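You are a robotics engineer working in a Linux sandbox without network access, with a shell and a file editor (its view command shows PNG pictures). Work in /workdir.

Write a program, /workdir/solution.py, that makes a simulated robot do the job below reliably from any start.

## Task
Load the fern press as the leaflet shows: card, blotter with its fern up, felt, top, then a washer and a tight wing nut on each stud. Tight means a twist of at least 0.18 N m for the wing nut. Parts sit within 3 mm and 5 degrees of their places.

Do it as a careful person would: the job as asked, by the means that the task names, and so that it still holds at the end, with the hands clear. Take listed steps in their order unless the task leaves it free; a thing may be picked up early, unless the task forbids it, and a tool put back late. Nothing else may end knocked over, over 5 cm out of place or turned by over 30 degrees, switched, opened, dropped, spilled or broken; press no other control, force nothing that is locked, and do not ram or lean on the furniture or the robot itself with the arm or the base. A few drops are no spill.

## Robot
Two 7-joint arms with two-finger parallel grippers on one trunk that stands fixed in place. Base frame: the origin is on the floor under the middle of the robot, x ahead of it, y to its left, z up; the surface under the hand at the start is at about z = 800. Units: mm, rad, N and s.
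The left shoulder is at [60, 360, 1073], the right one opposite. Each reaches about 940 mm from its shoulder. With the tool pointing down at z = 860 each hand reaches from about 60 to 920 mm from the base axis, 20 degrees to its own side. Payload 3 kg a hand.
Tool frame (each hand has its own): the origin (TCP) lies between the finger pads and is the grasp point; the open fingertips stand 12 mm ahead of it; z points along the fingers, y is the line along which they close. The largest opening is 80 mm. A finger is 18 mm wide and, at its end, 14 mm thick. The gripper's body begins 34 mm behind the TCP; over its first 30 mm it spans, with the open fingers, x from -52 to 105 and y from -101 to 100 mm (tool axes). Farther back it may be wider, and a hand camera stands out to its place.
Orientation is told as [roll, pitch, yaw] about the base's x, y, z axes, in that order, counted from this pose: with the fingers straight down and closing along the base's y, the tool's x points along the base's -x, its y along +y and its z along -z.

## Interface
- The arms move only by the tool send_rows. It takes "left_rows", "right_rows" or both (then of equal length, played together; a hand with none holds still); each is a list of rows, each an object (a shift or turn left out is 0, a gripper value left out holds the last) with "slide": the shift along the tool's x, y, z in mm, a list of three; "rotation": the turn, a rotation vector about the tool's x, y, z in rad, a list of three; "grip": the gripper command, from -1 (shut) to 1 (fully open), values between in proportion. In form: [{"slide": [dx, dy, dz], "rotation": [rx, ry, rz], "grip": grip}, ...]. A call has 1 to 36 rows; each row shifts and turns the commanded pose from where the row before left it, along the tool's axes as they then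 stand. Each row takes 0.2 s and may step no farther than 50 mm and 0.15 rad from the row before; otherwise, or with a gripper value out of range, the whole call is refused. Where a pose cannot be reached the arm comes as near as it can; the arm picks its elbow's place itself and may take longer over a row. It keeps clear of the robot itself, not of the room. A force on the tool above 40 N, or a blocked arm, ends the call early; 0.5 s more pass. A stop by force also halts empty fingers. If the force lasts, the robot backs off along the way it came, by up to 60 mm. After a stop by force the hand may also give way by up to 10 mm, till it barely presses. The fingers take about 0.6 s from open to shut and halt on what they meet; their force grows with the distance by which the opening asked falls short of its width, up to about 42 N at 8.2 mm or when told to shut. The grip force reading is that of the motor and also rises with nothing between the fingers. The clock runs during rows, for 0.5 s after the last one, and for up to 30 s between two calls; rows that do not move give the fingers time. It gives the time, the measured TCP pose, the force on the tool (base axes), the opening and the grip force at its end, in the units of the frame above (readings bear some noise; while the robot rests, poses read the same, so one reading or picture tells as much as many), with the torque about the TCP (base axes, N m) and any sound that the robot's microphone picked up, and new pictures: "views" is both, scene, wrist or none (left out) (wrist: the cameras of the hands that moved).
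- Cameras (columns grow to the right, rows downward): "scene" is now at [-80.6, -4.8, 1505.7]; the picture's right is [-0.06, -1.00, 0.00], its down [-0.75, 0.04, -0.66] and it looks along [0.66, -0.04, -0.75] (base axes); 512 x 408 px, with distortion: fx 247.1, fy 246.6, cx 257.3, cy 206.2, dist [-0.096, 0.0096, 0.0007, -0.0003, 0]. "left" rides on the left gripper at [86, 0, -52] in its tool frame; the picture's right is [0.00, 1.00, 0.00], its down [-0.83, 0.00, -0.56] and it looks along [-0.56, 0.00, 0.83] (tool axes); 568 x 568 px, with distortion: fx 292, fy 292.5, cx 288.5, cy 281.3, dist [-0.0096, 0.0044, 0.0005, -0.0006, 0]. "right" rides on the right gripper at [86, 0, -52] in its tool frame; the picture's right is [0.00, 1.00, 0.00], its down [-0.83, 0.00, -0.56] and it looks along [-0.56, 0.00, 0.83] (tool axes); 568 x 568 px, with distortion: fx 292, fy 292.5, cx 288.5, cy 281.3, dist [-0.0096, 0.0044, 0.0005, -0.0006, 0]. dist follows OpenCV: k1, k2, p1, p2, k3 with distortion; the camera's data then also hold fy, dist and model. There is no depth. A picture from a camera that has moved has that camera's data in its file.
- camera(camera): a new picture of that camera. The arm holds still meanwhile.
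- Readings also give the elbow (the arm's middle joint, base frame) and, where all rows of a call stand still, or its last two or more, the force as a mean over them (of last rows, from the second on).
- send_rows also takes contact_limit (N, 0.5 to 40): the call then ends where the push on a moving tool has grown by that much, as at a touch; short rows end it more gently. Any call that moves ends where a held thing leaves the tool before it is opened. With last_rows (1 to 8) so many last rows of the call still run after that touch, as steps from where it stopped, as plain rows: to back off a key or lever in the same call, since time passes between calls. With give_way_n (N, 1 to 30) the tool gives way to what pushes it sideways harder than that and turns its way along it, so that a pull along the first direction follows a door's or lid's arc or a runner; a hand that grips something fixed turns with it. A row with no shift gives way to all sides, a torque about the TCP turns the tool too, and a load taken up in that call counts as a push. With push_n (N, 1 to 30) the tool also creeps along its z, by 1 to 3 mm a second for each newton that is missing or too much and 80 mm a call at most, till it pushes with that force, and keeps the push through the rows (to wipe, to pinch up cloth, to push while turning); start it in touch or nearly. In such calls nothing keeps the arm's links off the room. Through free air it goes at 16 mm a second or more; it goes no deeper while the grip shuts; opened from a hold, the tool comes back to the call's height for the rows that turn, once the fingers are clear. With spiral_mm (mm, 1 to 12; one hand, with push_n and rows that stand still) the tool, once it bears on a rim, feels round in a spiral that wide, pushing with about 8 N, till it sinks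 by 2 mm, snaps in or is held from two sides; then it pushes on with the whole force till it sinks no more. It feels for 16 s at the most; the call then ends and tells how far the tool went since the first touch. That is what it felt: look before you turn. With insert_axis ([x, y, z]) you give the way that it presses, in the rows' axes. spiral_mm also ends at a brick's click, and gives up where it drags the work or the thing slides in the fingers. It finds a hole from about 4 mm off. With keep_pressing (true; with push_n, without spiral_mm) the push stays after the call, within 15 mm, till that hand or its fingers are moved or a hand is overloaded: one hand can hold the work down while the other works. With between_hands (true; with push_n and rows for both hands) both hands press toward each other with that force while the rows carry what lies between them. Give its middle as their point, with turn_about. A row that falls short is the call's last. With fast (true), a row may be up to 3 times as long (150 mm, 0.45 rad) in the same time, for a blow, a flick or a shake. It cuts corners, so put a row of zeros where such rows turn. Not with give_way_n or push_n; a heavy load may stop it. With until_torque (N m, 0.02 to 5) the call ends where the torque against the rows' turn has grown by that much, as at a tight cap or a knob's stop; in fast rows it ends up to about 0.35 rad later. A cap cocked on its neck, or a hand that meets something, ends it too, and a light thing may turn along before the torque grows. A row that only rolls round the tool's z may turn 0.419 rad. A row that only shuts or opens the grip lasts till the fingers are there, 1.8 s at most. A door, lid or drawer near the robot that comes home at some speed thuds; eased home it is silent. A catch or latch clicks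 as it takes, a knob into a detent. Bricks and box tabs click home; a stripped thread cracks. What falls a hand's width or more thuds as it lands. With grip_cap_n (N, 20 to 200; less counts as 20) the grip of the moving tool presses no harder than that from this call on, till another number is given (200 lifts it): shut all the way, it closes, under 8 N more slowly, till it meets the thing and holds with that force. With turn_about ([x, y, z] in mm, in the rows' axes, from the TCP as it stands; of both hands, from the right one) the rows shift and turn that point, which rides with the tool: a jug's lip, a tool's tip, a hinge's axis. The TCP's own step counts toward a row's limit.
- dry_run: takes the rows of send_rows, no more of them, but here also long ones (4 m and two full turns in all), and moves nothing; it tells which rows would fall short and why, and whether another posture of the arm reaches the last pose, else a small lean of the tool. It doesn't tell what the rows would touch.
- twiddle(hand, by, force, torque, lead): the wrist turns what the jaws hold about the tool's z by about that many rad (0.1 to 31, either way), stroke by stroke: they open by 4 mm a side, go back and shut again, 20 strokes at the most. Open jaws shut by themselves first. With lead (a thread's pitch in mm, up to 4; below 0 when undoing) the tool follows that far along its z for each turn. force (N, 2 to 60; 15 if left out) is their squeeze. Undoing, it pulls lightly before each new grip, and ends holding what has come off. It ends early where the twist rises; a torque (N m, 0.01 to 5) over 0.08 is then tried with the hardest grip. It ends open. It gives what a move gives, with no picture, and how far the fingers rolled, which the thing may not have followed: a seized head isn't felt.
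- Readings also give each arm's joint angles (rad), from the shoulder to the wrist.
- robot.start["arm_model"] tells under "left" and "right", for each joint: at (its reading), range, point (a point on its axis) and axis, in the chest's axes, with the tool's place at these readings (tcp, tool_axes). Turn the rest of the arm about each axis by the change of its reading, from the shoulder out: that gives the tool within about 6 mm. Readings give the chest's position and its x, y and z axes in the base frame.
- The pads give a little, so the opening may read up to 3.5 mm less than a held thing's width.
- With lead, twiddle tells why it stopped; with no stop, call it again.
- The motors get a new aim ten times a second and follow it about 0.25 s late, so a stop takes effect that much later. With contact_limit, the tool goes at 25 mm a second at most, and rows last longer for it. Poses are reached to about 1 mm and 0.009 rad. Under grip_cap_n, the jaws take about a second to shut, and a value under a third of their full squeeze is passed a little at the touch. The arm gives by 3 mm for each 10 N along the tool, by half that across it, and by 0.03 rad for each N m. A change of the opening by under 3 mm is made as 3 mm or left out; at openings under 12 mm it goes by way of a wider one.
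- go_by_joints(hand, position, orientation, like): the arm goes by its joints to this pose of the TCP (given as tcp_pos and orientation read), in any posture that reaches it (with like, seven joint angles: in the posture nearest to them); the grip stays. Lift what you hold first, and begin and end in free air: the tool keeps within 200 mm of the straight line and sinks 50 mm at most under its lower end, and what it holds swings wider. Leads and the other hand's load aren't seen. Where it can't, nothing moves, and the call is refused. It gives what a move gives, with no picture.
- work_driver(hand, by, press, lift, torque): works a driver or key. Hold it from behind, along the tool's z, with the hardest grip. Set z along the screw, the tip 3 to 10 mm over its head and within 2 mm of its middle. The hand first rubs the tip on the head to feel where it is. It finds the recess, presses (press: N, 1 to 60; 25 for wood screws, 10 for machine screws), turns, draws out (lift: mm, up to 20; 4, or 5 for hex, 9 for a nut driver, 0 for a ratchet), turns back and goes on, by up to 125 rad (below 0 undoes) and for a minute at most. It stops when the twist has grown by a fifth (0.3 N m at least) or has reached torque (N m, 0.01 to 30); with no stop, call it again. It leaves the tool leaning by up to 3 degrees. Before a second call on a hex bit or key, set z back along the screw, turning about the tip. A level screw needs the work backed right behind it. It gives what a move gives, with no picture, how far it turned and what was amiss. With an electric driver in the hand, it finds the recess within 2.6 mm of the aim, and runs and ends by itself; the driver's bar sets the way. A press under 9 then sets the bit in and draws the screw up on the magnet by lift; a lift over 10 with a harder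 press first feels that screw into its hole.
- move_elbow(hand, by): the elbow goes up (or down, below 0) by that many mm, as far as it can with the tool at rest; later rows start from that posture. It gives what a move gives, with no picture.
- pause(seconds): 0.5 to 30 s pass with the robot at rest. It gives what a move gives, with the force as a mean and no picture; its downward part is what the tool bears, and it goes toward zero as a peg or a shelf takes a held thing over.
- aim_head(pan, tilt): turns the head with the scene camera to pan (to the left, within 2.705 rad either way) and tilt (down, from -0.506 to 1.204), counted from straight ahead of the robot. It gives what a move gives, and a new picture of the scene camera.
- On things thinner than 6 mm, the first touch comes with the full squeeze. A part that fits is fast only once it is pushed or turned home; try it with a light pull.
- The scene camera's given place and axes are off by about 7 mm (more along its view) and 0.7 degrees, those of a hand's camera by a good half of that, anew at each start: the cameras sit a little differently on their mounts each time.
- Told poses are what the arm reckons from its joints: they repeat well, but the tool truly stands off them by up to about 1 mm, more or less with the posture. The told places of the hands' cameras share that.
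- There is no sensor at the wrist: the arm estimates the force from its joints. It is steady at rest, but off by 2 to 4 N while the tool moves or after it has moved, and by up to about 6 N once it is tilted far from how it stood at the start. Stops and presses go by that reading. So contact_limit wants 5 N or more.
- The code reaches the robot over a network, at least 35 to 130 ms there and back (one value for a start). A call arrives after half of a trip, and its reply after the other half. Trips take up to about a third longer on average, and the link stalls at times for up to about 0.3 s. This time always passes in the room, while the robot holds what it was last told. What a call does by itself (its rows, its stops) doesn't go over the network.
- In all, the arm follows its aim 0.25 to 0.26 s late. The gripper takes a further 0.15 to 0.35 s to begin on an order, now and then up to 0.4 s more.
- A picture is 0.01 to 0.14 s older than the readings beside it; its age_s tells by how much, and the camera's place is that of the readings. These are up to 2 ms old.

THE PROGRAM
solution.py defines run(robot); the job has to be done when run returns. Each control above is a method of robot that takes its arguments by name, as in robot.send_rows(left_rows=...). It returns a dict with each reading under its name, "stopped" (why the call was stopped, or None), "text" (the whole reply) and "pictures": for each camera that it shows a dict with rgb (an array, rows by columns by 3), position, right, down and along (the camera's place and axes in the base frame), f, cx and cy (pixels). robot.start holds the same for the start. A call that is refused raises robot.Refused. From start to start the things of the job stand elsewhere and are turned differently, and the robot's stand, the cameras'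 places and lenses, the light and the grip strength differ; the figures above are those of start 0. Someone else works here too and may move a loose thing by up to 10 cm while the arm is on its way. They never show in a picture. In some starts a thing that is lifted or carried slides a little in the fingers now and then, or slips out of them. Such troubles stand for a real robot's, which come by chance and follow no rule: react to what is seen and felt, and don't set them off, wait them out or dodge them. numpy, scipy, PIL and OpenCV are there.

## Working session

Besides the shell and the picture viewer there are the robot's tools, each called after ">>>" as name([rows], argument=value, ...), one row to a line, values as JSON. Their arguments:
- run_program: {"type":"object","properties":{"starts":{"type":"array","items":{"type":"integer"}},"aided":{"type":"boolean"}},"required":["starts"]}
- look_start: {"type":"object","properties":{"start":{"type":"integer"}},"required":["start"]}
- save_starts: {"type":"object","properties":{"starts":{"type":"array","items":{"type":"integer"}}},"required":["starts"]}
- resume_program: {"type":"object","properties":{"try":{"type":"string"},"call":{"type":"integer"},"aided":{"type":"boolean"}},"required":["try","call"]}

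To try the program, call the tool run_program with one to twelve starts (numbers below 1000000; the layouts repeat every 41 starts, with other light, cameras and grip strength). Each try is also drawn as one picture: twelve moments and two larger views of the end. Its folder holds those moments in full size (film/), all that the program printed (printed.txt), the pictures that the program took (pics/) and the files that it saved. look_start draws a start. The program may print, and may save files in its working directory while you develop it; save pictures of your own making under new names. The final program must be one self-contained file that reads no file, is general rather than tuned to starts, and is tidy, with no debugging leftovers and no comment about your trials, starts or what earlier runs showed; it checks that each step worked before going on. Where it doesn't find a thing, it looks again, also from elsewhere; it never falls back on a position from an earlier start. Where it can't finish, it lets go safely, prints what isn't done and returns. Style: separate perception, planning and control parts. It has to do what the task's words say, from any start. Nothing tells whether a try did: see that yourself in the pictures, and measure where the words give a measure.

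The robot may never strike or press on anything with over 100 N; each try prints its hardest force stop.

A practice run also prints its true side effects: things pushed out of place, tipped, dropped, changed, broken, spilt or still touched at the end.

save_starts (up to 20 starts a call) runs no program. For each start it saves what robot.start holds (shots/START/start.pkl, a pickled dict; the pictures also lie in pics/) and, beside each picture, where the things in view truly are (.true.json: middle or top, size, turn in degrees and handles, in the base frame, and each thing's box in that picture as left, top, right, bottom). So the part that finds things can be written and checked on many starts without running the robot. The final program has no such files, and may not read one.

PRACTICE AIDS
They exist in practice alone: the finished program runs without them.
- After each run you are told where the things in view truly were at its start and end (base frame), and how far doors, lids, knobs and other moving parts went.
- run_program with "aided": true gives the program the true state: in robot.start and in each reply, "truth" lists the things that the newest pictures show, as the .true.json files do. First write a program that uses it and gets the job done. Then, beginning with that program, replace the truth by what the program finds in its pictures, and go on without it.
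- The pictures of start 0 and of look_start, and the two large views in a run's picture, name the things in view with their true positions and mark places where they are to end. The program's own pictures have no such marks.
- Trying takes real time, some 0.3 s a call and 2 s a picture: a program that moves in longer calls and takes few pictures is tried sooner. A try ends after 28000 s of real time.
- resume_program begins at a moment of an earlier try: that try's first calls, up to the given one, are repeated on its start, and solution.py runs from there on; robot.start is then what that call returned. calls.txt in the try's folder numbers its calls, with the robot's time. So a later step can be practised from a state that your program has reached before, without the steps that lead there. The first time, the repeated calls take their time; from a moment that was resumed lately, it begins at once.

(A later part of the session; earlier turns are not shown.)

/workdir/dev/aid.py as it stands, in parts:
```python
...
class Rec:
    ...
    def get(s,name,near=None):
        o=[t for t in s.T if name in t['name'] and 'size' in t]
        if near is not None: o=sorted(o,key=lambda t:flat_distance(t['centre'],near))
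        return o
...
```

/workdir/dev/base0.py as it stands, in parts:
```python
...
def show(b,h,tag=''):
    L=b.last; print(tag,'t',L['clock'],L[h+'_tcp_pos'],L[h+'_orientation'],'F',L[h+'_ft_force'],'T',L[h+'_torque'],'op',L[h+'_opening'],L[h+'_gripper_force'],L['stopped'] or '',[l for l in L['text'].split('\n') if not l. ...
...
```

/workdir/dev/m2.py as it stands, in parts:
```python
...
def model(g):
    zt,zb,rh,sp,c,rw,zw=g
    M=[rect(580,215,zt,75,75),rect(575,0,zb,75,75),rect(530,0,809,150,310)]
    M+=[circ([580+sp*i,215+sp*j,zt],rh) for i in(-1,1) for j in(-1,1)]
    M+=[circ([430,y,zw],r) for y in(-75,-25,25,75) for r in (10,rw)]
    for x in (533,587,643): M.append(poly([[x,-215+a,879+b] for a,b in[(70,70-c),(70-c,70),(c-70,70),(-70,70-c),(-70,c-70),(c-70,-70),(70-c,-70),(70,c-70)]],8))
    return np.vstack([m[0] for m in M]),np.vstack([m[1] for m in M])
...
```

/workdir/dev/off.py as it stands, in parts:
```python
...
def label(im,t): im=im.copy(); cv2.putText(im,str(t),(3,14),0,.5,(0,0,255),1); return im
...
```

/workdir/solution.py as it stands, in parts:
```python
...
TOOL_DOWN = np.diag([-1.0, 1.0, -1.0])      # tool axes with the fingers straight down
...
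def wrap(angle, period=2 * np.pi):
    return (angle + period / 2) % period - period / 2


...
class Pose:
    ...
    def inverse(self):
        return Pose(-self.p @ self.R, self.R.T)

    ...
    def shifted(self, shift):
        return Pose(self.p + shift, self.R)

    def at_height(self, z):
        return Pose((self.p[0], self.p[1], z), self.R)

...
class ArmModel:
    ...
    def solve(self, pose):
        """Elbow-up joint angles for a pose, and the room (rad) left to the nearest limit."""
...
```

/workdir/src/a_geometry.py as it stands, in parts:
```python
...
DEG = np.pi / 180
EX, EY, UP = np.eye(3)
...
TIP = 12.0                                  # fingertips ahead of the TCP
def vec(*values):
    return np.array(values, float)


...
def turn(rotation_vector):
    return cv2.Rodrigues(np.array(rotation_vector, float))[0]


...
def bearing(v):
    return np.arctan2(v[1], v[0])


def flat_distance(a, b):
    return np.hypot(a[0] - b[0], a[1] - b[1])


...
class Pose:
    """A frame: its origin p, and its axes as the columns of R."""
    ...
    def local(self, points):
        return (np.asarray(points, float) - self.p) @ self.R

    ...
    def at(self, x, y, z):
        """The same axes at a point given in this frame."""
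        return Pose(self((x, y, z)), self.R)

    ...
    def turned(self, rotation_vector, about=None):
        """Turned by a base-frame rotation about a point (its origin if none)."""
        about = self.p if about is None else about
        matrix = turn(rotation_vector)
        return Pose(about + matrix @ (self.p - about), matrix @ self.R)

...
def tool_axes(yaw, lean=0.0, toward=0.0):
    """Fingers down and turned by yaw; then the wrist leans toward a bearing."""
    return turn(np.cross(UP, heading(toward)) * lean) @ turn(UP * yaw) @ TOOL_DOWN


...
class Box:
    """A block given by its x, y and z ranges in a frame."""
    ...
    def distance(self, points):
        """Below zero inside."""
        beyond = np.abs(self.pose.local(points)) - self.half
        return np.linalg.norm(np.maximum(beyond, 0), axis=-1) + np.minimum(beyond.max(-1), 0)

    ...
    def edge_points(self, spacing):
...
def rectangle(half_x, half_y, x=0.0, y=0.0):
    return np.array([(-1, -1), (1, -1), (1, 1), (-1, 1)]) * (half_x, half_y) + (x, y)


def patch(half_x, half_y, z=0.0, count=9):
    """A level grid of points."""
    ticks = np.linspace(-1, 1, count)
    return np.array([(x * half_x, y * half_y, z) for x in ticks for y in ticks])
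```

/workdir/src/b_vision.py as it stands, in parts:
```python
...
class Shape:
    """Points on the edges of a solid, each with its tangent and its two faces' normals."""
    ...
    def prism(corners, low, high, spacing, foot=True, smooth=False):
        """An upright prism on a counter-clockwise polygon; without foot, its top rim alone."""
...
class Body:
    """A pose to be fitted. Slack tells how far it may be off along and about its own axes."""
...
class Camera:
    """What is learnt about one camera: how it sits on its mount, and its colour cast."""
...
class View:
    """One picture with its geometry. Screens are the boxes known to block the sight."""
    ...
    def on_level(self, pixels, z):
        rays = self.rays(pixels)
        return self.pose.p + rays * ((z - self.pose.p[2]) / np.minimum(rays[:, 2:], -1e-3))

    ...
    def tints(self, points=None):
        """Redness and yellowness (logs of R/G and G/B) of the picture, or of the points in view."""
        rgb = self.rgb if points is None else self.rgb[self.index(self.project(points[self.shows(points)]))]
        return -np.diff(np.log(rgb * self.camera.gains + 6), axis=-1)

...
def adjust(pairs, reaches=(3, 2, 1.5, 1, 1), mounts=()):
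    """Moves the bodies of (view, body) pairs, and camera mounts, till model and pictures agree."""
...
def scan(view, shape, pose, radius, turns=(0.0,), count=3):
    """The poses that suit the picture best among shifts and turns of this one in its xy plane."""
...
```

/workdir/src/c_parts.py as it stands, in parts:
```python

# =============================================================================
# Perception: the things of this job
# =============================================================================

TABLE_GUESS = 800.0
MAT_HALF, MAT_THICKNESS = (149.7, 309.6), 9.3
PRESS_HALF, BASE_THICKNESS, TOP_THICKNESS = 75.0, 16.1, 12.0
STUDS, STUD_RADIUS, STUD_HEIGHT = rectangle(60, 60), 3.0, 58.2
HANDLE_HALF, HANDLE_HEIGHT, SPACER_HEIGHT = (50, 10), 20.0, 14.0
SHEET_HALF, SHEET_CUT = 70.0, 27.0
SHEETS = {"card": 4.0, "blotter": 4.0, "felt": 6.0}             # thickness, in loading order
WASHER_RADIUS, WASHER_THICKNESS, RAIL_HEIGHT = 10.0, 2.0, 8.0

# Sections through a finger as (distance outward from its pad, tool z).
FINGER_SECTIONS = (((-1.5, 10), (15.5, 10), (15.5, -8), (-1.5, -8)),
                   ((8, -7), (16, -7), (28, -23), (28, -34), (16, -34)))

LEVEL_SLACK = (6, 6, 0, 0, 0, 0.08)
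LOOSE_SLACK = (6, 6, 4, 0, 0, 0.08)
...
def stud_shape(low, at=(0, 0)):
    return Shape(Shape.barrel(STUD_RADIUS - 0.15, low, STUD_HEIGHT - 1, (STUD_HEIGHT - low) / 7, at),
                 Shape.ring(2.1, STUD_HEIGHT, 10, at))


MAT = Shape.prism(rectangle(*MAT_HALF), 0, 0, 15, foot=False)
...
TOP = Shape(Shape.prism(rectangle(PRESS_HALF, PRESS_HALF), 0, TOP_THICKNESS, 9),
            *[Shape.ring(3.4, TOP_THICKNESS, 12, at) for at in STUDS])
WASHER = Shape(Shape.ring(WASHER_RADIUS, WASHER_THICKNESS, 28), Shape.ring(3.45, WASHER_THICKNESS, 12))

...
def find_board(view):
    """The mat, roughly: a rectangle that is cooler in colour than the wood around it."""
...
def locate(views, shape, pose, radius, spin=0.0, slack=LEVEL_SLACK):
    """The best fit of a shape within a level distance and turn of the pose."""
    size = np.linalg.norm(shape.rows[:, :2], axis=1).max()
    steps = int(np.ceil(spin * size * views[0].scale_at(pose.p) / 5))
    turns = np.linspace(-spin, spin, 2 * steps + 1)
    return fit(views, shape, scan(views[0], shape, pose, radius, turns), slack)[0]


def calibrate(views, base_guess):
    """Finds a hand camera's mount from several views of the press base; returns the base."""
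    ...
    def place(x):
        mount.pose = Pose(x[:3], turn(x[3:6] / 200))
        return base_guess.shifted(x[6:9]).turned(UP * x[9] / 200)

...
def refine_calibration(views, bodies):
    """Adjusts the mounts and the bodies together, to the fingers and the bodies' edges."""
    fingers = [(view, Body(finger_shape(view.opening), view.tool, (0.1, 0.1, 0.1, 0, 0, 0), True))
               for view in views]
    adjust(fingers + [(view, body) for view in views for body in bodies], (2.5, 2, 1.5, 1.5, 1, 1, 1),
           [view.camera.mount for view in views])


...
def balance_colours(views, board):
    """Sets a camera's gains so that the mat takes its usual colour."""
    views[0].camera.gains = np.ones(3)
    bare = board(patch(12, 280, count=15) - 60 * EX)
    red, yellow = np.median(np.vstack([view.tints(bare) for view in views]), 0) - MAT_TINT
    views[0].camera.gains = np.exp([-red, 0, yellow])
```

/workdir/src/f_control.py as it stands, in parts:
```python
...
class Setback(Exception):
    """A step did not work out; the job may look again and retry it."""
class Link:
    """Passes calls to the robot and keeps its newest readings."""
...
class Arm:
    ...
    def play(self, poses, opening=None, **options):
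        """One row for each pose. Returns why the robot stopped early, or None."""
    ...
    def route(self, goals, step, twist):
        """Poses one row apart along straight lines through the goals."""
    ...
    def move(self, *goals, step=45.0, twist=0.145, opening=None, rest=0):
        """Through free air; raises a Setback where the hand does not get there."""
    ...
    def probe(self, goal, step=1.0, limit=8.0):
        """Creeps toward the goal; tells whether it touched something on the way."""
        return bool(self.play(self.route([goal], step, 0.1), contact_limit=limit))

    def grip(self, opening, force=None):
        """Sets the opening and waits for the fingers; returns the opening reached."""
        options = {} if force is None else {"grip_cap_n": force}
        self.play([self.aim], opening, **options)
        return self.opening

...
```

View /workdir/runs/015_start4/film.png

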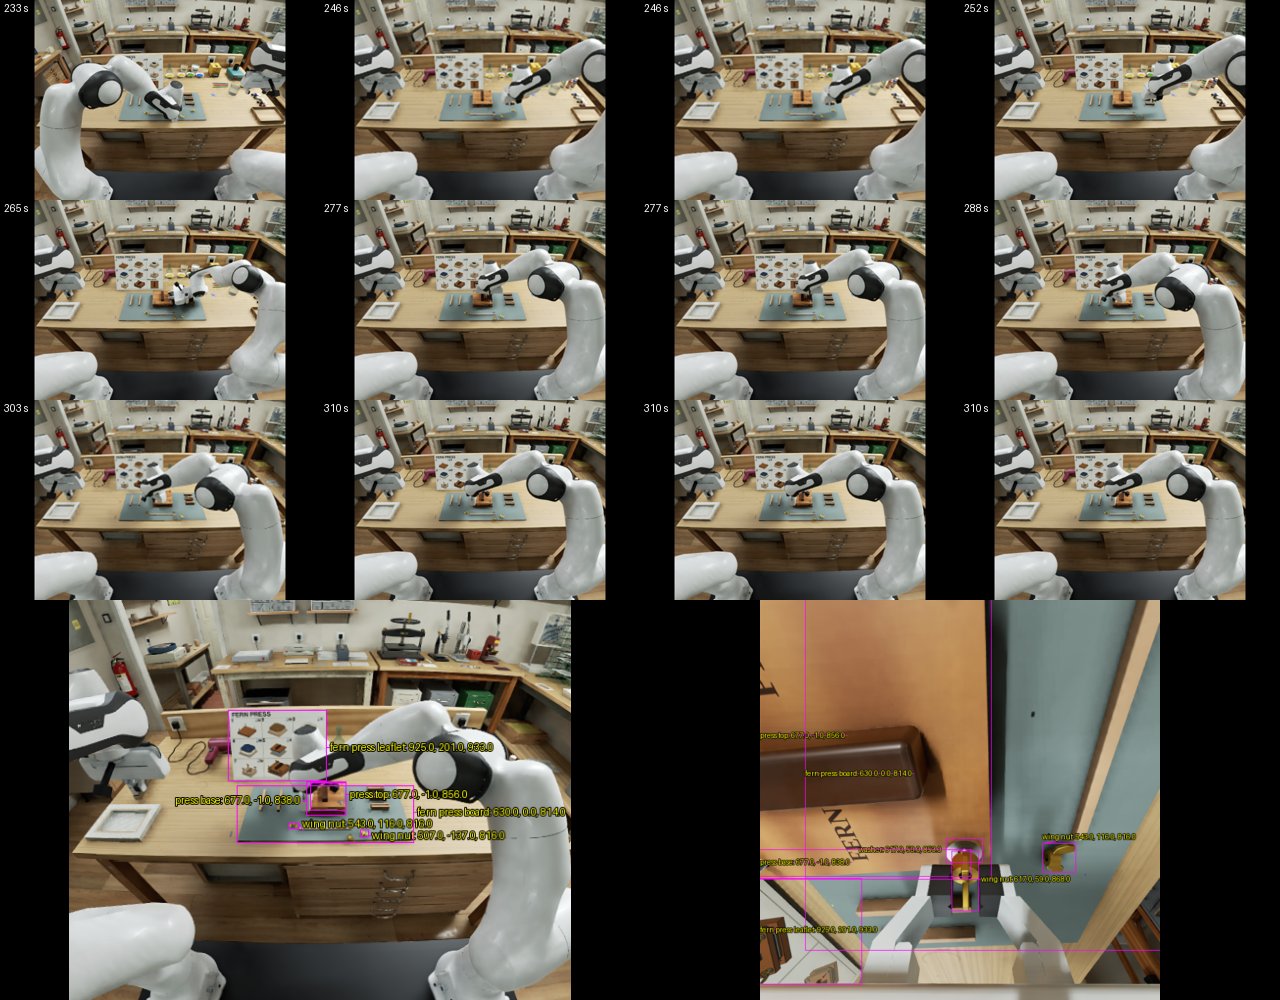

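```bash
cd /workdir; python3 - <<'E'
p='src/c_parts.py'; s=open(p).read()
s=s.replace('''WASHER_RADIUS, WASHER_THICKNESS, RAIL_HEIGHT = 10.0, 2.0, 8.0
''','''WASHER_RADIUS, WASHER_THICKNESS, RAIL_HEIGHT = 10.0, 2.0, 8.0

# Where the board's fittings hold the parts, in the frame of the mat's top; the search begins there.
BASE_PLACE, TOP_PLACE = (45, 0, 0), (50, 215, SPACER_HEIGHT)
SLOTS = [(x, -215, 0) for x in (115, 60, 5)]
RAIL_PLACES = [(-100, y, RAIL_HEIGHT) for y in (75, 25, -25, -75)]
''')
s=s.replace('''WASHER = Shape(''','''SHEET_OUTLINE = np.array([turn(UP * quarter * np.pi / 2)[:2, :2] @ (SHEET_HALF, side * (SHEET_HALF - SHEET_CUT))
                          for quarter in range(4) for side in (-1, 1)])
SHEET_SHAPES = {name: Shape.prism(SHEET_OUTLINE, -thickness / 2, thickness / 2, 7)
                for name, thickness in SHEETS.items()}
WASHER = Shape(''')
s+='''

def slot_pose(board, slot):
    """A sheet upright in a slot: its x points up and its z at the robot."""
    return board.at(*slot) @ Pose(UP * SHEET_HALF, np.c_[UP, EY, -EX])


def find_racked_sheet(views, name, expected):
    """A sheet stands loosely in its slot, so it may lean either way."""
    foot = expected((-SHEET_HALF, 0, 0))
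    leans = [expected.turned(expected.R[:, 1] * lean * DEG, foot) for lean in (-4, -2, 0, 2, 4)]
    poses = [scan(views[0], SHEET_SHAPES[name], lean, 6, count=1)[0] for lean in leans]
    return fit(views, SHEET_SHAPES[name], poses, (1.5, 5, 2, 0.02, 0.03, 0.005))[0]


def face_tints(view, sheet):
    return view.tints(sheet(patch(45, 45, count=21)))


def shows_fern(view, sheet):
    red, yellow = face_tints(view, sheet).T
    return len(red) > 0 and np.mean(yellow - 2 * red - np.percentile(yellow - 2 * red, 25) > 0.25) > 0.05
'''
open(p,'w').write(s)

p='src/d_kin.py'; s=open(p).read()
s='''

# =============================================================================
# Planning
# =============================================================================
'''+s[1:]
open(p,'w').write(s)
E
cat > src/e_plan.py <<'E'


class Workplace:
    """Where the things were last seen."""

    def __init__(self, board):
        self.board, self.base = board, board.at(*BASE_PLACE)
        self.racked = {}                # name: pose of each sheet still in its slot
        self.stack = []                 # what lies in the press
        self.top = None                 # while it lies loose
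        self.washers, self.nuts = [], []        # those lying loose
        self.washer_on, self.nut_on, self.tight = set(), set(), set()       # numbers of studs

    @property
    def stack_height(self):
        return BASE_THICKNESS + sum(SHEETS.get(name, TOP_THICKNESS) for name in self.stack)

    @property
    def deck(self):
        """The middle of the uppermost face in the press."""
        return self.base.at(0, 0, self.stack_height)

    def stud(self, number):
        return self.base.at(*STUDS[number], 0)

    def side_of(self, point):
        return "left" if self.base.local(point)[1] > 0 else "right"

    def floors(self):
        """What a part may lie on."""
        board, under = self.board, -MAT_THICKNESS
        boxes = [Box(board, (-210, 600), (-900, 900), (under - 60, under)),
                 Box(board, (-150, 150), (-310, 310), (under - 9, 0)),
                 Box(board.at(RAIL_PLACES[0][0], 0, 0), (-4, 4), (-95, 95), (-9, RAIL_HEIGHT)),
                 Box(self.base, (-75, 75), (-75, 75), (-9, self.stack_height))]
        boxes += [Box(board.at(*slot), (-12, 12), (-35, 35), (-9, 20)) for slot in SLOTS]
        boxes += [Box(board.at(*TOP_PLACE), (-60, 60), (y - 5, y + 5), (-20, 0)) for y in (-35, 35)]
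        top = self.deck.at(0, 0, -TOP_THICKNESS) if "top" in self.stack else self.top
        if top is not None:
            boxes += [Box(top, (-75, 75), (-75, 75), (0, TOP_THICKNESS)),
                      Box(top, (-50, 50), (-11, 11), (0, TOP_THICKNESS + HANDLE_HEIGHT))]
        return boxes

    def sheets(self):
        return [Box(pose, (-x, x), (-y, y), (-3, 3))
                for pose in self.racked.values() for x, y in ((70, 48), (48, 70), (59, 59))]

    def screens(self):
        """What blocks the sight, a little smaller than it is so that its own edges show."""
        boxes = self.floors()[3:] + self.sheets()
        for box in boxes:
            box.half = np.maximum(box.half - np.where(box.half > 40, 9, 3), 0.01)
        return boxes

    def obstacles(self, besides=None):
        """What a hand must not touch. The leaflet leans back from just behind the mat."""
        behind = self.board.at(158, 0, -MAT_THICKNESS) @ Pose(R=turn(EY * 30 * DEG))
        boxes = self.floors() + self.sheets() + [Box(behind, (0, 300), (-700, 700), (0, 320))]
        for number in range(4):
            radius, height = (17, STUD_HEIGHT + 12) if number in self.nut_on else (3, STUD_HEIGHT)
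            boxes.append(Box(self.stud(number), (-radius, radius), (-radius, radius), (0, height)))
        boxes += [Box(pose, (-9, 9), (-9, 9), (0, 2)) for pose in self.washers if pose is not besides]
        for pose in self.nuts:
            if pose is not besides:
                boxes += [Box(pose, (-7, 7), (-7, 7), (0, 9)), Box(pose, (-17, 17), (-2, 2), (5, 19))]
        return boxes

    def floor_height(self, point):
        return max(box.pose.p[2] + box.half[2] for box in self.floors()
                   if np.all(np.abs(box.pose.local(point)[:2]) < box.half[:2]) or box.half[0] > 400)


def hand_boxes(opening):
    """The hand in the tool frame: the fingertips as they are, the rest with 3 mm to spare."""
    tool, boxes = Pose(), []
    for side in (-1, 1):
        for half, y, z in ((9, (0, 14.5), (-7, TIP)), (12, (4, 23), (-15, -7)), (13, (8, 29.5), (-35, -15))):
            boxes.append(Box(tool, (-half, half), side * (opening / 2 + np.array(y)), z))
    return boxes + [Box(tool, (-34, 34), (-104, 104), (-115, -32)), Box(tool, (-55, -28), (-20, 20), (-85, -45)),
                    Box(tool, (28, 113), (-28, 28), (-95, -43)), Box(tool, (-50, 50), (-50, 50), (-260, -112))]


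def clearance(tool, opening, obstacles):
    """The least gap between the hand and the obstacles, counted up to 20 mm."""
    hand = hand_boxes(opening)
    points = tool(np.vstack([box.edge_points(min(8, 0.3 * box.half.min())) for box in hand]))
    gap = 20.0
    for obstacle in obstacles:
        nearest = obstacle.distance(points).min()
        gap = min(gap, nearest)
        if nearest < 40 and obstacle.half.max() < 100:
            edges = tool.local(obstacle.edge_points(4))
            gap = min(gap, *(box.distance(edges).min() for box in hand))
        if gap < 0:
            break
    return gap


SIGHT, LENS = vec(-0.561, 0, 0.828), vec(86, 0, -52)        # of a hand camera, in the tool frame


def look_pose(target, distance, axes):
    """The tool's pose that centres the target in its camera."""
    return Pose(target - axes @ (LENS + distance * SIGHT), axes)


def travel_height(place, begin, goal, load):
    """The TCP height at which the hand, and a load hanging so far below the TCP, pass over all."""
    highest = place.base.p[2] + STUD_HEIGHT + 12
    line = np.linspace(begin.p, goal.p, 12)
    if any(flat_distance(point, sheet.p) < 200 for sheet in place.racked.values() for point in line):
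        highest = place.board.p[2] + 2 * SHEET_HALF
    lean = max(np.arccos(np.clip(-pose.R[2, 2], -1, 1)) for pose in (begin, goal))
    return highest + 15 + max(load, TIP, 110 * np.sin(lean) - 35 * np.cos(lean))


SHEET_GRIP, PAD_LENGTH = 30.0, 19.0                 # both from the fingertips
SHEET_IN_HAND = Pose((0, 0, TIP + SHEET_HALF - SHEET_GRIP), np.c_[UP, -EX, -EY])
LAY_SLOPE, RELEASE_SLOPE = 33 * DEG, 47 * DEG       # the flattest at which the hand clears the mat


def sheet_grasp(sheet, flip):
    """Takes an upright sheet by its top edge; without flip, its z face will be laid up."""
    upright = Pose(sheet((SHEET_HALF - SHEET_GRIP + TIP, 0, 0)), tool_axes(bearing(sheet.R[:, 2]) + np.pi / 2))
    return upright.turned(UP * np.pi * flip)


def sloped_sheet(deck, thickness, slope, far_edge):
    """A sheet whose far lower edge lies on the deck while its near edge is raised."""
    return deck @ Pose(EX * far_edge, turn(EY * slope)) @ Pose((-SHEET_HALF, 0, thickness / 2))


def lowering_poses(deck, tool, opening, far_edge):
    """With the jaws open, the lower finger lets the sheet's near edge down to the deck."""
    begin = deck.local(tool((0, opening / 2, TIP - PAD_LENGTH)))        # the pad's heel bears the sheet
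    height = 2.5 + 14.5 * np.cos(RELEASE_SLOPE) + PAD_LENGTH * np.sin(RELEASE_SLOPE)
    length = np.hypot(far_edge - begin[0], begin[2])
    poses = []
    for share in np.linspace(0, 1, 7)[1:]:
        z = begin[2] + share * (height - begin[2])
        x = far_edge + share * (SHEET_HALF - 0.5 - far_edge) - np.sqrt(length ** 2 - z ** 2)
        axes = turn(deck.R[:, 1] * share * (RELEASE_SLOPE - LAY_SLOPE)) @ tool.R
        poses.append(Pose(deck((x, begin[1], z)) - axes @ (0, opening / 2, TIP - PAD_LENGTH), axes))
    return poses
E
python3 - <<'E'
import numpy as np
# body clearance during the sheet release
for th,z in ((33,None),(40,None),(47,None)):
    t=np.radians(th); s=(th-33)/14
    heel0=129*np.sin(np.radians(33))-38*np.cos(np.radians(33))
    h=2.5+14.5*np.cos(np.radians(47))+19*np.sin(np.radians(47))
    heel=heel0+s*(h-heel0); tcp=heel-7*np.sin(t)+40*np.cos(t)
    print(th,'heel',round(heel,1),'tip outer',round(heel-19*np.sin(t)-14.5*np.cos(t),1),'knuckle',round(heel+16*np.sin(t)-26.5*np.cos(t),1),'body over mat',round(16.1+tcp+35*np.sin(t)-101*np.cos(t),1))
E
```

```text
33 heel 38.4 tip outer 15.9 knuckle 24.9 body over mat 18.6
40 heel 32.3 tip outer 9.0 knuckle 22.3 body over mat 19.7
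47 heel 26.3 tip outer 2.5 knuckle 19.9 body over mat 21.3
```

```bash
cd /workdir; for r in 013 014; do cut -c1-150 runs/${r}_start4/out.txt | sed -e 's/ q \[.*//' | head -42; echo; done
```

```text
['stopped', 'text', 'clock', 'left_tcp_pos', 'left_orientation', 'left_ft_force', 'left_torque', 'left_opening', 'left_gripper_force', 'left_joint ang
238s/3 nut ('wing nut', [543, 116, 816], -101, 90)
   nut left [540.5 116.  827.1] miss [ 0.3 -0.1 -1.9] F [ 0.3 -5.3  9.8] T [0.48 0.13 0.01] op 8.6
243s/13 held ('wing nut', [542, 111, 824], -12, 91)
   !! send_rows ['stops so far: 1, the hardest at 40 N', 'stopped in row 16 (left hand): the force on the tool passed its limit at 40 N (the readings 
Traceback (most recent call last):
  File "solution.py", line 339, in body
    a.move(g.at_height(880),s.at_height(880),s,step=20); a.grip(50); rec.pic('left','put nut'); rec.say('put','nut',near=s.p)
    ~~~~~~^^^^^^^^^^^^^^^^^^^^^^^^^^^^^^^^^^^^^^^^^^^^^
  File "solution.py", line 270, in move
    raise Setback(stopped)
<run_path>.Setback: stopped in row 16 (left hand): the force on the tool passed its limit at 40 N (the readings are from after the stop); the commande

['stopped', 'text', 'clock', 'left_tcp_pos', 'left_orientation', 'left_ft_force', 'left_torque', 'left_opening', 'left_gripper_force', 'left_joint ang
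241s/6 nut ('wing nut', [564, -224, 816], 106, 90)
   nut right [ 567.7 -223.1  823. ] miss [ 0.3 -0.1  0.2] F [-1.3  1.4  2.2] T [-0.09 -0.22  0.16] op 32.6
247s/12 held ('wing nut', [564, -224, 836], 105, 90)
251s/18 put ('wing nut', [542, -237, 816], -1, 90)
   tilted right [ 540.2 -243.6  825.2] miss [0.2 0.1 0.2] F [-1.7  1.3  0.9] T [-0.04 -0.25 -0.05] op 0.0
262s/27 held ('wing nut', [514, -211, 816], -161, 90)
   stand right [ 539.9 -232.8  830.4] miss [-0.1  0.  -0.6] F [0.5 0.5 0. ] T [-0.01  0.05  0.23] op 0.0
267s/31 held ('wing nut', [514, -211, 816], -161, 90)
269s/33 stood ('wing nut', [514, -211, 816], -161, 90)
   boss right [ 514.1 -210.6  822. ] miss [ 0.1  0.3 -0.6] F [-1.2  1.7  1.6] T [-0.16  0.03  0.07] op 13.0
281s/49 over ('wing nut', [608, 59, 879], -14, 102) ('washer', [615, 59, 853], -113, 0) ('ess base', [675, -1, 838], -90, 0)
282s/51 over ('wing nut', [615, 59, 877], -14, 102) ('washer', [615, 59, 853], -113, 0)
   !! send_rows ["stopped in row 9 (right hand): the force on the tool changed by as much as was asked; the commanded pose now lies on the row's line,
   nut down right [622.3  59.4 880.2] miss [0. 0. 0.] F [-1.7  2.5 -1.3] T [-0.28 -0.28  0.13] op 13.0
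   stroke 0 136 right [621.4  59.5 880.4] miss [-0.9  0.1  0.7] F [-1.1  1.2  1. ] T [ 0.02 -0.09 -0.07] op 13.0
288s/65 screw ('wing nut', [629, 59, 874], 166, 102) ('ess base', [675, 0, 838], -90, 0) ('ress top', [676, 0, 856], -90, 0)
   stroke 1 135 right [621.3  58.1 880.3] miss [-1.  -1.3  1.1] F [-2.6 -4.1  4.5] T [0.04 0.03 0.02] op 2.0
   !! send_rows ['stopped in row 6 (right hand): the held thing left the tool; the commanded pose is now the measured one']
   stroke 2 -158 right [621.9  58.9 878.2] miss [0. 0. 0.] F [-0.2  1.2  1. ] T [-0.12 -0.07  0.08] op 0.0
303s/95 screw ('wing nut', [570, 71, 818], -159, 180) ('ess base', [682, 3, 838], -97, 0) ('ress top', [682, 3, 856], -96, 0)
```

```bash
cd /workdir; for r in 010 011 012; do grep -i "washer\|touch\|pinch\|flat" runs/${r}_start4/out.txt | cut -c1-130 | sed -e 's/ q \[.*//' -e 's/T \[[^]]*\]//' | head -22; echo; done
```

```text
188s/61 pre ('washer', [530, 75, 818], -90, 0)
   washer left [531.5  73.  829.8] miss [ 0.  -0.4  0. ] F [-3.   0.  13.7]  op 17.5
194s/73 over ('washer', [615, 59, 862], -114, 11) ('ess base', [675, 0, 838], -90, 0)
   washer down left [615.1  59.7 865.9] miss [ 0.1 -0.3 -0.1] F [ 0.3 -2.9  0.7]  op 17.6
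198s/81 done ('washer', [615, 58, 853], -114, 0) ('ess base', [675, -1, 838], -89, 0)
200s/84 pre ('washer', [530, 25, 818], -90, 0)
   washer left [529.9  24.6 827.3] miss [-0.8  0.5 -0.8] F [-3.  -1.   9.4]  op 18.7
206s/98 over ('washer', [618, -62, 868], -91, 5) ('ess base', [675, -1, 838], -89, 0)
   washer down left [618.8 -63.1 876.9] miss [0. 0. 0.] F [ 1.7 -2.5  2.2]  op 18.7
209s/107 done ('washer', [629, -59, 853], -68, 180) ('ess base', [675, -1, 838], -89, 0)
211s/109 pre ('washer', [530, -25, 818], -90, 0)
   washer left [529.5 -26.4 826.1] miss [-0.4 -1.1  1.6] F [-0.3 -5.5  4.7]  op 18.7
218s/126 over ('washer', [736, 63, 873], -90, 1) ('ess base', [675, -1, 838], -89, 0)
   washer down left [736.6  61.5 876.4] miss [0. 0. 0.] F [ 0.4 -5.5  1.6]  op 18.7
221s/134 done ('washer', [738, 90, 810], -43, 0) ('ess base', [675, -1, 838], -89, 0)
224s/136 pre ('washer', [530, -75, 818], -90, 0)
    a.move(g,step=10); a.grip(0); st(a,'washer')

   washer left [529.2 -75.3 830. ] miss [-0.1  0.2 -0.1] F [ 0.1 -2.7  1.6]  op 0.0
234s/11 held ('washer', [546, -83, 810], -62, 0)
238s/14 held ('washer', [546, -83, 810], -62, 0)
240s/16 dropped ('washer', [738, 90, 810], -43, 0)
   touch left [738.4  90.4 822.3] miss [0. 0. 0.] F [ 1.2 -3.   3.1]  op 34.0
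   flat washer left [737.9  90.1 821.9] miss [-0.2  0.1  0.2] F [ 1.4 -3.1  5.4]  op 17.5
    a.move(a.aim.at_height(900)); rec.pic(a.name,'held washer'); rec.say('held','washer',near=s.p)

   flat washer 19.4 left [546.6 -82.9 821.5] miss [0.5 0.1 0.1] F [ 1.2 -4.3  2.8]  op 17.8
244s/11 held ('washer', [548, -83, 850], -70, 0)
   flat washer 19.5 left [547.9 -82.7 822.2] miss [-0.2  0.3  0.2] F [ 2.1 -1.9  0.9]  op 17.8
   flat washer 0.2 left [547.9 -82.9 821.3] miss [-0.1  0.1  0.5] F [-0.1 -3.   1.1]  op 18.5
260s/32 held ('washer', [548, -83, 849], -68, 0)
   flat washer 39.6 left [548.4 -82.8 821.5] miss [0.3 0.2 0.1] F [ 0.4 -4.2  0.3]  op 17.5
269s/43 held ('washer', [548, -83, 850], -67, 0)
```

```bash
cd /workdir; cat >> src/f_control.py <<'E'

    def settle(self, goal, within=0.3):
        """Corrects the aim till the measured place is the goal's; the joints move in coarse steps."""
        self.play(self.route([goal], 10, 0.1))
        for round_number in range(7):
            miss = goal.p - self.pose.p
            if np.linalg.norm(miss * (1, 1, 0.3)) < within + 0.03 * round_number:
                break
            self.play([self.aim.shifted(0.7 * miss / max(1, np.linalg.norm(miss) / 2))])
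E
cat >> src/c_parts.py <<'E'


def press_shape(stack_height, covered):
    """The base with as much of its studs as stands out, and with the top once that is on."""
    low = stack_height - TOP_THICKNESS if covered else 0
    rim = Shape.prism(rectangle(74.8, 74.8), low, stack_height if covered else BASE_THICKNESS, 8, foot=False)
    return Shape(rim, *[stud_shape(stack_height + 4, at) for at in STUDS])
E
cat > src/g_job.py <<'E'


# =============================================================================
# The job
# =============================================================================

SIDES = {"left": 1, "right": -1}
PARK = vec(400, 470, 1130)
GOOD_MATCH = 0.55


def sure(body, what, least=GOOD_MATCH):
    if body is None or body.match < least:
        raise Setback(f"the {what} is not where it was looked for")
    return body.pose


class Hand(Arm):
    """An arm with its camera, moving about the workplace."""

    def __init__(self, link, name):
        super().__init__(link, name)
        self.camera, self.side, self.place = Camera(), SIDES[name], None

    def view(self):
        picture = self.link.call("camera", camera=self.name)["pictures"][self.name]
        screens = self.place.screens() if self.place else ()
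        return View(picture, self.camera, self.pose, self.opening, screens)

    def travel(self, goal, load=0.0, **options):
        """Up, across and down."""
        height = travel_height(self.place, self.aim, goal, load)
        corners = [pose.at_height(height) for pose in (self.aim, goal) if pose.p[2] < height]
        self.move(*corners, goal, **options)

    def look(self, target, distance, yaw=0.0, lean=0.0, **options):
        yaw += self.place.board.yaw
        self.travel(look_pose(target, distance, tool_axes(yaw, lean, yaw + np.pi)), rest=1, **options)
        return self.view()

    def circle(self, tool, count=3, spread=np.pi):
        """Views from several sides of the tool's axis, ending at the tool's pose."""
        roll = self.model.solve(tool)[0][6] - (self.model.low[6] + self.model.high[6]) / 2
        views = []
        for angle in np.linspace(spread, 0, count) * np.sign(roll * self.model.sense):
            (self.move if views else self.travel)(tool.turned(UP * angle), rest=1)
            views.append(self.view())
        return views[::-1]

    def park(self):
        rest = Pose(PARK * (1, self.side, 1), tool_axes(-self.side * 45 * DEG))
        if np.linalg.norm(self.aim.p - rest.p) > 30:
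            lift = rest.p[2] if self.place is None else travel_height(self.place, self.aim, rest, 0)
            self.move(self.aim.at_height(max(self.aim.p[2], lift)), rest)


class Job:
    def __init__(self, robot):
        self.link = Link(robot)
        self.hands = {name: Hand(self.link, name) for name in SIDES}
        self.place = None

    def other(self, hand):
        return self.hands["right" if hand.name == "left" else "left"]

    def take(self, name):
        """Gives one hand the table to itself."""
        self.other(self.hands[name]).park()
        return self.hands[name]

    def attempt(self, step, *arguments, tries=4):
        for remaining in range(tries)[::-1]:
            try:
                return step(*arguments)
            except Setback as setback:
                print(f"{step.__name__}: {setback}")
                if not remaining:
                    raise

    # ---- survey

    def survey(self):
        for hand in self.hands.values():
            hand.park()
        scene = View(self.link.call("camera", camera="scene")["pictures"]["scene"], Camera())
        board = find_board(scene)
        if board is None:
            raise Setback("the board is not in view")
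        self.place = place = Workplace(board)
        views = []
        for hand in self.hands.values():
            self.take(hand.name)
            own = []
            for x, y, distance, yaw in ((-25, 120, 390, 0), (0, 100, 275, -75), (-15, 20, 262, 70), (-25, 0, 200, 0)):
                target = place.base((x, y * hand.side, BASE_THICKNESS))
                hand.move(look_pose(target, distance, tool_axes(board.yaw + hand.side * yaw * DEG)), rest=1, opening=80)
                own.append(hand.view())
            base = calibrate(own, place.base)
            hand.move(hand.aim.at_height(1020))
            place.base = sure(base, "press base", 0)
            views += own
        board = place.base.at(*-np.array(BASE_PLACE))
        mat = locate(views, MAT, board, 10, 1 * DEG, LOOSE_SLACK)
        top = locate(views, TOP, mat.pose.at(*TOP_PLACE), 15, 2 * DEG, LOOSE_SLACK)
        washers = [locate(views[3:] + views[:3], WASHER, mat.pose.at(*at), 8, 0, (6, 6, 4, 0, 0, 0))
                   for at in RAIL_PLACES]
        refine_calibration(views, [base] + [body for body in [mat, top] + washers if body.match > GOOD_MATCH])
        place.base, place.top = sure(base, "press base"), top.pose
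        place.board = mat.pose.at_height(base.pose.p[2])
        place.washers = [washer.pose for washer in washers]
        place.racked = {name: slot_pose(place.board, slot) for name, slot in zip(SHEETS, SLOTS)}
        for hand in self.hands.values():
            hand.place = place
            balance_colours([view for view in views if view.camera is hand.camera], place.board)
        self.name_sheets()

    def name_sheets(self):
        """From the bluest to the brownest they are felt, blotter and card."""
        hand, warmth = self.take("right"), {}
        for sheet in self.place.racked.values():
            warmth[sheet] = np.median(face_tints(self.view_racked(hand, sheet), sheet.at(0, 0, 3)).sum(1))
        self.place.racked = dict(zip(("felt", "blotter", "card"), sorted(warmth, key=warmth.get)))

    def track_base(self, views, radius=8.0):
        place = self.place
        shape = press_shape(place.stack_height, "top" in place.stack)
        body = locate(views, shape, place.base, radius, radius / 150, (6, 6, 0.5, 0, 0, 0.08))
        place.base = sure(body, "press base", 0.45)

    # ---- sheets

    def view_racked(self, hand, sheet):
        hand.travel(sheet_grasp(sheet.at(85, 0, 42), False), rest=1, opening=80)
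        return hand.view()

    def load_sheet(self, name):
        self.pick_sheet(name)
        self.lay_sheet(name)

    def pick_sheet(self, name):
        hand, place = self.take("right"), self.place
        view = self.view_racked(hand, place.racked[name])
        view.screens = []
        sheet = sure(find_racked_sheet([view], name, place.racked[name]), name, 0.4)
        flip = name == "blotter" and shows_fern(view, sheet)
        hand.travel(sheet_grasp(sheet, flip).shifted(UP * 60), rest=1, opening=36)
        close = hand.view()
        close.screens = []
        sheet = sure(find_racked_sheet([view, close], name, sheet), name, 0.4)
        grasp = sheet_grasp(sheet, flip)
        hand.move(grasp.shifted(UP * 40), grasp, step=15)
        if abs(hand.grip(0, 200) - SHEETS[name] + 1) > 2:
            hand.grip(36)
            raise Setback(f"the fingers missed the {name}")
        upright = grasp.shifted((sheet((-SHEET_HALF, 0, 0)) - grasp.p) * (1, 1, 0))
        hand.move(upright.shifted(UP * 5), upright.shifted(UP * 30), step=10)
        del place.racked[name]

    def held_sheet(self, hand, name, expected, radius):
        """How the sheet sits in the hand, as the other hand's camera sees it."""
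        view = self.other(hand).view()
        body = locate([view], SHEET_SHAPES[name], hand.pose @ expected, radius, radius / 150,
                      (8, 8, 0.7, 0.005, 0.02, 0.1))
        view.screens.append(Box(sure(body, f"held {name}", 0.45), (-70, 70), (-70, 70), (-3, 3)))
        self.track_base([view])
        return hand.pose.inverse() @ body.pose

    def lay_sheet(self, name):
        hand, watcher, place, thickness = self.hands["right"], self.hands["left"], self.place, SHEETS[name]
        far_edge = SHEET_HALF - 2.5 - 0.55 * thickness

        def goal(held, lift):
            return (sloped_sheet(place.deck, thickness, LAY_SLOPE, far_edge) @ held.inverse()).shifted(UP * lift)

        held = SHEET_IN_HAND
        height = travel_height(place, hand.aim, place.base, 2 * SHEET_HALF)
        turned = Pose(place.base((-30, -120, 0)), tool_axes(place.base.yaw + np.pi / 2))
        hand.move(hand.aim.at_height(height), turned.at_height(height), goal(held, 90), goal(held, 55), step=35)
        watcher.look(place.base((0, 0, 30)), 280, -np.pi / 2, 10 * DEG)
        held = self.held_sheet(hand, name, held.at(8, 0, 0), 18)
        hand.move(goal(held, 8), step=12, rest=1)
        held = self.held_sheet(hand, name, held, 8)
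        hand.move(goal(held, 0.5), step=4)
        hand.grip(80)
        hand.move(*lowering_poses(place.deck, hand.aim, 80, far_edge))
        watcher.view()
        hand.move(hand.aim.shifted(-place.base.R[:, 0] * 34), step=4)
        hand.move(hand.aim.shifted(place.base.R @ (-10, -20, 90)))
        view = watcher.view()
        self.track_base([view])
        laid = locate([view], SHEET_SHAPES[name], place.deck.at(0, 0, thickness / 2), 6)
        print("laid", name, place.deck.local(laid.pose.p), laid.match)
        place.stack.append(name)

    # ---- top

    def load_top(self):
        hand, place = self.take("left"), self.place
        self.track_base([hand.look(place.deck((-10, 0, 0)), 200, opening=80)])
        view = hand.look(place.top((-10, 0, TOP_THICKNESS)), 200)
        top = sure(locate([view], TOP, place.top, 15, 4 * DEG, LOOSE_SLACK), "top")
        held = Pose((0, 0, TIP + 1.5 + TOP_THICKNESS), TOOL_DOWN)
        grasp = top @ held.inverse()
        hand.travel(grasp.shifted(UP * 30), opening=45)
        hand.move(grasp, step=10)
        if abs(hand.grip(0, 200) - 2 * HANDLE_HALF[1]) > 4:
            hand.grip(45)
            raise Setback("the fingers missed the handle")
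        hand.move(grasp.shifted(UP * 20), step=10)
        place.top = None
        for aside, lift, radius in ((25, 22, 10), (22, 6, 4)):
            goal = place.base.at(aside, 0, STUD_HEIGHT + lift) @ held.inverse()
            hand.move(hand.aim.at_height(goal.p[2]), goal, step=25, rest=1)
            view = hand.view()
            poses = [hand.pose @ held.at(0, 0, -slid) for slid in np.arange(0, 16, 2.5)]
            body = fit([view], TOP, poses, (4, 1, 6, 0.003, 0.05, 0.005))[0]
            view.screens.append(Box(sure(body, "held top", 0.45), (-75, 75), (-75, 75), (0, TOP_THICKNESS)))
            self.track_base([view], radius)
            held = hand.pose.inverse() @ body.pose
        hand.settle(place.base.at(0, 0, STUD_HEIGHT + 4) @ held.inverse())
        seat = place.deck @ held.inverse()
        hand.probe(hand.aim.at_height(seat.p[2] - 5), step=2)
        print("top above seat", hand.pose.p - seat.p)
        if hand.pose.p[2] > seat.p[2] + 3:
            raise RuntimeError("top did not go on")
        hand.grip(45)
        place.stack.append("top")
        self.track_base([hand.look(place.deck((-10, 0, 0)), 200, opening=80)])

    # ---- washers

    def pinpoint_stud(self, hand, number, tool):
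        """The stud's tip, as this hand reckons it, from views on all sides."""
        stud = self.place.stud(number)
        views = hand.circle(tool)
        body = locate(views, stud_shape(self.place.stack_height + 5), stud, 3, 0, (3, 3, 2, 0, 0, 0))
        return sure(body, "stud", 0.45)((0, 0, STUD_HEIGHT)), views

    def load_washer(self, number):
        place = self.place
        hand = self.take(place.side_of(place.stud(number).p))
        washer = max(place.washers, key=lambda pose: hand.side * place.board.local(pose.p)[1])
        axes = tool_axes(place.board.yaw)
        hand.travel(Pose(washer.p + UP * 90, axes), opening=44)
        views = hand.circle(Pose(washer.p + UP * 32, axes), 2, np.pi / 2)
        seen = sure(locate(views, WASHER, washer, 6, 0, (4, 4, 2, 0, 0, 0)), "washer")
        hand.move(Pose(seen.p + UP * (TIP + 6), axes), opening=30, step=10)
        hand.settle(Pose(seen.p + UP * (TIP + 3), axes))
        hand.probe(hand.aim.shifted(-UP * 8))
        print("touch", hand.pose.p - seen.p, hand.force)
        hand.play([hand.aim.shifted(-UP * 0.8)])
        print("press", hand.pose.p - seen.p, hand.force)
        print("pinch", hand.grip(0, 200), hand.pose.p - seen.p, hand.force)
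        held = Pose(hand.pose.local(seen.p) * (1, 0, 1), TOOL_DOWN)
        hand.move(hand.aim.shifted(UP * 10), step=5, rest=1)
        hand.view()
        place.washers.remove(washer)
        axes = tool_axes(place.board.yaw - hand.side * np.pi / 2)
        tip, views = self.pinpoint_stud(hand, number, Pose(place.stud(number)((0, 0, STUD_HEIGHT + TIP + 16)), axes))
        body = Body(WASHER, views[0].tool @ held, (2, 0.5, 2, 0.01, 0.2, 0), True)
        adjust([(views[0], body)])
        print("held", held.p, views[0].tool.local(body.pose.p), body.pose.tilt / DEG, body.match)
        hand.settle(Pose(tip + UP * 2.5 - axes @ held.p, axes))
        hand.view()
        touched = hand.probe(hand.aim.shifted(-UP * 14), step=1.5)
        print("on stud", touched, hand.pose(held.p) - tip)
        hand.grip(30)
        hand.move(hand.aim.shifted(UP * 28), step=15, rest=1)
        hand.view()
        place.washer_on.add(number)

    def run(self):
        self.attempt(self.survey, tries=1)
        for name in SHEETS:
            self.attempt(self.load_sheet, name, tries=2)
        self.attempt(self.load_top, tries=2)
        for number in range(4):
            self.attempt(self.load_washer, number, tries=2)


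def run(robot):
    Job(robot).run()
E
cat > dev/wrap.py <<'E'


# ---- development logging
import pickle, sys, time, traceback
LOG = []
def _caller(skip=()):
    f = sys._getframe(2); names = []
    while f and len(names) < 2:
        n = f.f_code.co_name
        if n not in ('view', 'look', 'circle', 'call', 'attempt', '<listcomp>', '<lambda>', 'play', 'move', 'travel', '_view', '_call') + skip: names.append(n)
        f = f.f_back
    return '<'.join(names)
def _instrument():
    call = Link.call
    def _call(self, c, **k):
        r = call(self, c, **k); Link.now = r.get('clock', 0); Link.n = getattr(Link, 'n', 0) + 1
        x = [l[:150] for l in r['text'].split('\n') if not l.startswith(('left_', 'right_', 'clock', 'chest', 'head', 'taken', 'left joints', 'right joints')) and 'changed by as much' not in l]
        if x: print('   !!', _caller(), x)
        if c == 'camera':
            pic = dict(r['pictures'][k['camera']]); pic['png'] = cv2.imencode('.png', pic.pop('rgb'))[1]
            job = getattr(Job, 'me', None); h = k['camera']
            cam = job.hands[h].camera if job and h in job.hands else None
            LOG.append(dict(tag=_caller(), n=Link.n, cam=h, pic=pic, truth=r.get('truth'), mount=cam and dict(cam.mount.pose.__dict__), gains=cam and cam.gains,
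                            place=_dump(job.place) if job and job.place else None,
                            read={a: b for a, b in self.readings.items() if a not in ('pictures', 'arm_model', 'truth')}))
        return r
    Link.call = _call
    g = globals(); old = g['sure']
    def sure2(body, what, *a, **k):
        if body is not None: print(f'  [{len(LOG)-1}] {what} {body.match:.2f}', body.pose.p, f'yaw {body.pose.yaw/DEG:.1f} tilt {body.pose.tilt/DEG:.1f}')
        return old(body, what, *a, **k)
    g['sure'] = sure2
    import builtins
    g['print'] = lambda *a, **k: builtins.print(f"{getattr(Link,'now',0):.0f}s #{getattr(Link,'n',0)}", *a, **k)
    init = Job.__init__
    def init2(self, robot): Job.me = None; init(self, robot); Job.me = self
    Job.__init__ = init2
def _dump(x):
    if isinstance(x, Pose): return {'POSE': (x.p.copy(), x.R.copy())}
    if isinstance(x, Workplace): return _dump(x.__dict__)
    if isinstance(x, dict): return {k: _dump(v) for k, v in x.items()}
    if isinstance(x, (list, tuple, set)): return type(x)(_dump(v) for v in x)
    return x
def _load(x):
    if isinstance(x, dict): return Pose(*x['POSE']) if 'POSE' in x else {k: _load(v) for k, v in x.items()}
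    if isinstance(x, (list, tuple, set)): return type(x)(_load(v) for v in x)
    return x
_run = run
def run(robot):
    np.set_printoptions(suppress=True, linewidth=200, precision=1)
    real = sys.stdout; sys.stdout = open('out.txt', 'w', buffering=1); t0 = time.time()
    _instrument()
    for part in (globals().get('_main', _run), globals().get('_after')):
        try: part and part(robot)
        except Exception: traceback.print_exc(limit=-4, file=sys.stdout)
    print('END real', round(time.time() - t0), 'cpu', round(time.process_time()), 'pictures', len(LOG))
    pickle.dump(LOG, open('log.pkl', 'wb')); sys.stdout = real
E
cat > dev/after1.py <<'E'
def _after(robot):
    job = Job.me; place = job.place
    for name in SIDES:
        hand = job.take(name)
        for x, y, d, yaw in ((-95, 70, 260, 0), (-95, 220, 260, 0), (-90, 200, 260, -90), (40, 180, 260, -90), (-90, 40, 260, -90)):
            hand.look(place.board((x, y * hand.side, 0)), d, yaw * hand.side * DEG, opening=80)
        v = [View(dict(e['pic'], rgb=cv2.imdecode(e['pic']['png'], 1)), hand.camera) for e in LOG[-5:-3]]
        spots = []
        for view in v:
            t = view.tints(); m = ndimage.binary_opening(t[..., 1] - 1.5 * t[..., 0] > .45)
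            lab, n = ndimage.label(ndimage.binary_dilation(m, iterations=5))
            for i in range(1, n + 1):
                px = np.argwhere((lab == i) & m)[:, ::-1]
                if len(px) < 60: continue
                p = view.on_level(px.mean(0), 816)[0]; q = place.board.local(p)
                if -200 < q[0] < 110 and -10 < q[1] * hand.side < 345 and all(flat_distance(p, s) > 30 for s in spots): spots.append(p)
        print(name, [place.board.local(s).round() for s in spots])
        for p in spots[:3]:
            for yaw in (0, -90, -180) if place.board.local(p)[0] < -20 else (45, -45, -135):
                hand.look(p, 170, yaw * hand.side * DEG); LOG[-1]['tag'] = 'nut'; LOG[-1]['spot'] = p
E
cat > build.sh <<'E'
#!/bin/bash
# build.sh            -> final solution; build.sh dev [extra files] -> with logging
cd /workdir; if [ "$1" = dev ]; then shift; cat src/*.py dev/wrap.py "$@" > solution.py; else cat src/*.py > solution.py; fi
python3 -c "import runpy; runpy.run_path('solution.py')" && wc -l solution.py
E
chmod +x build.sh; ./build.sh dev dev/after1.py; df -h /workdir | tail -1
```

```text
1268 solution.py
/dev/vda        252G  2.5G   79G   3% /
```

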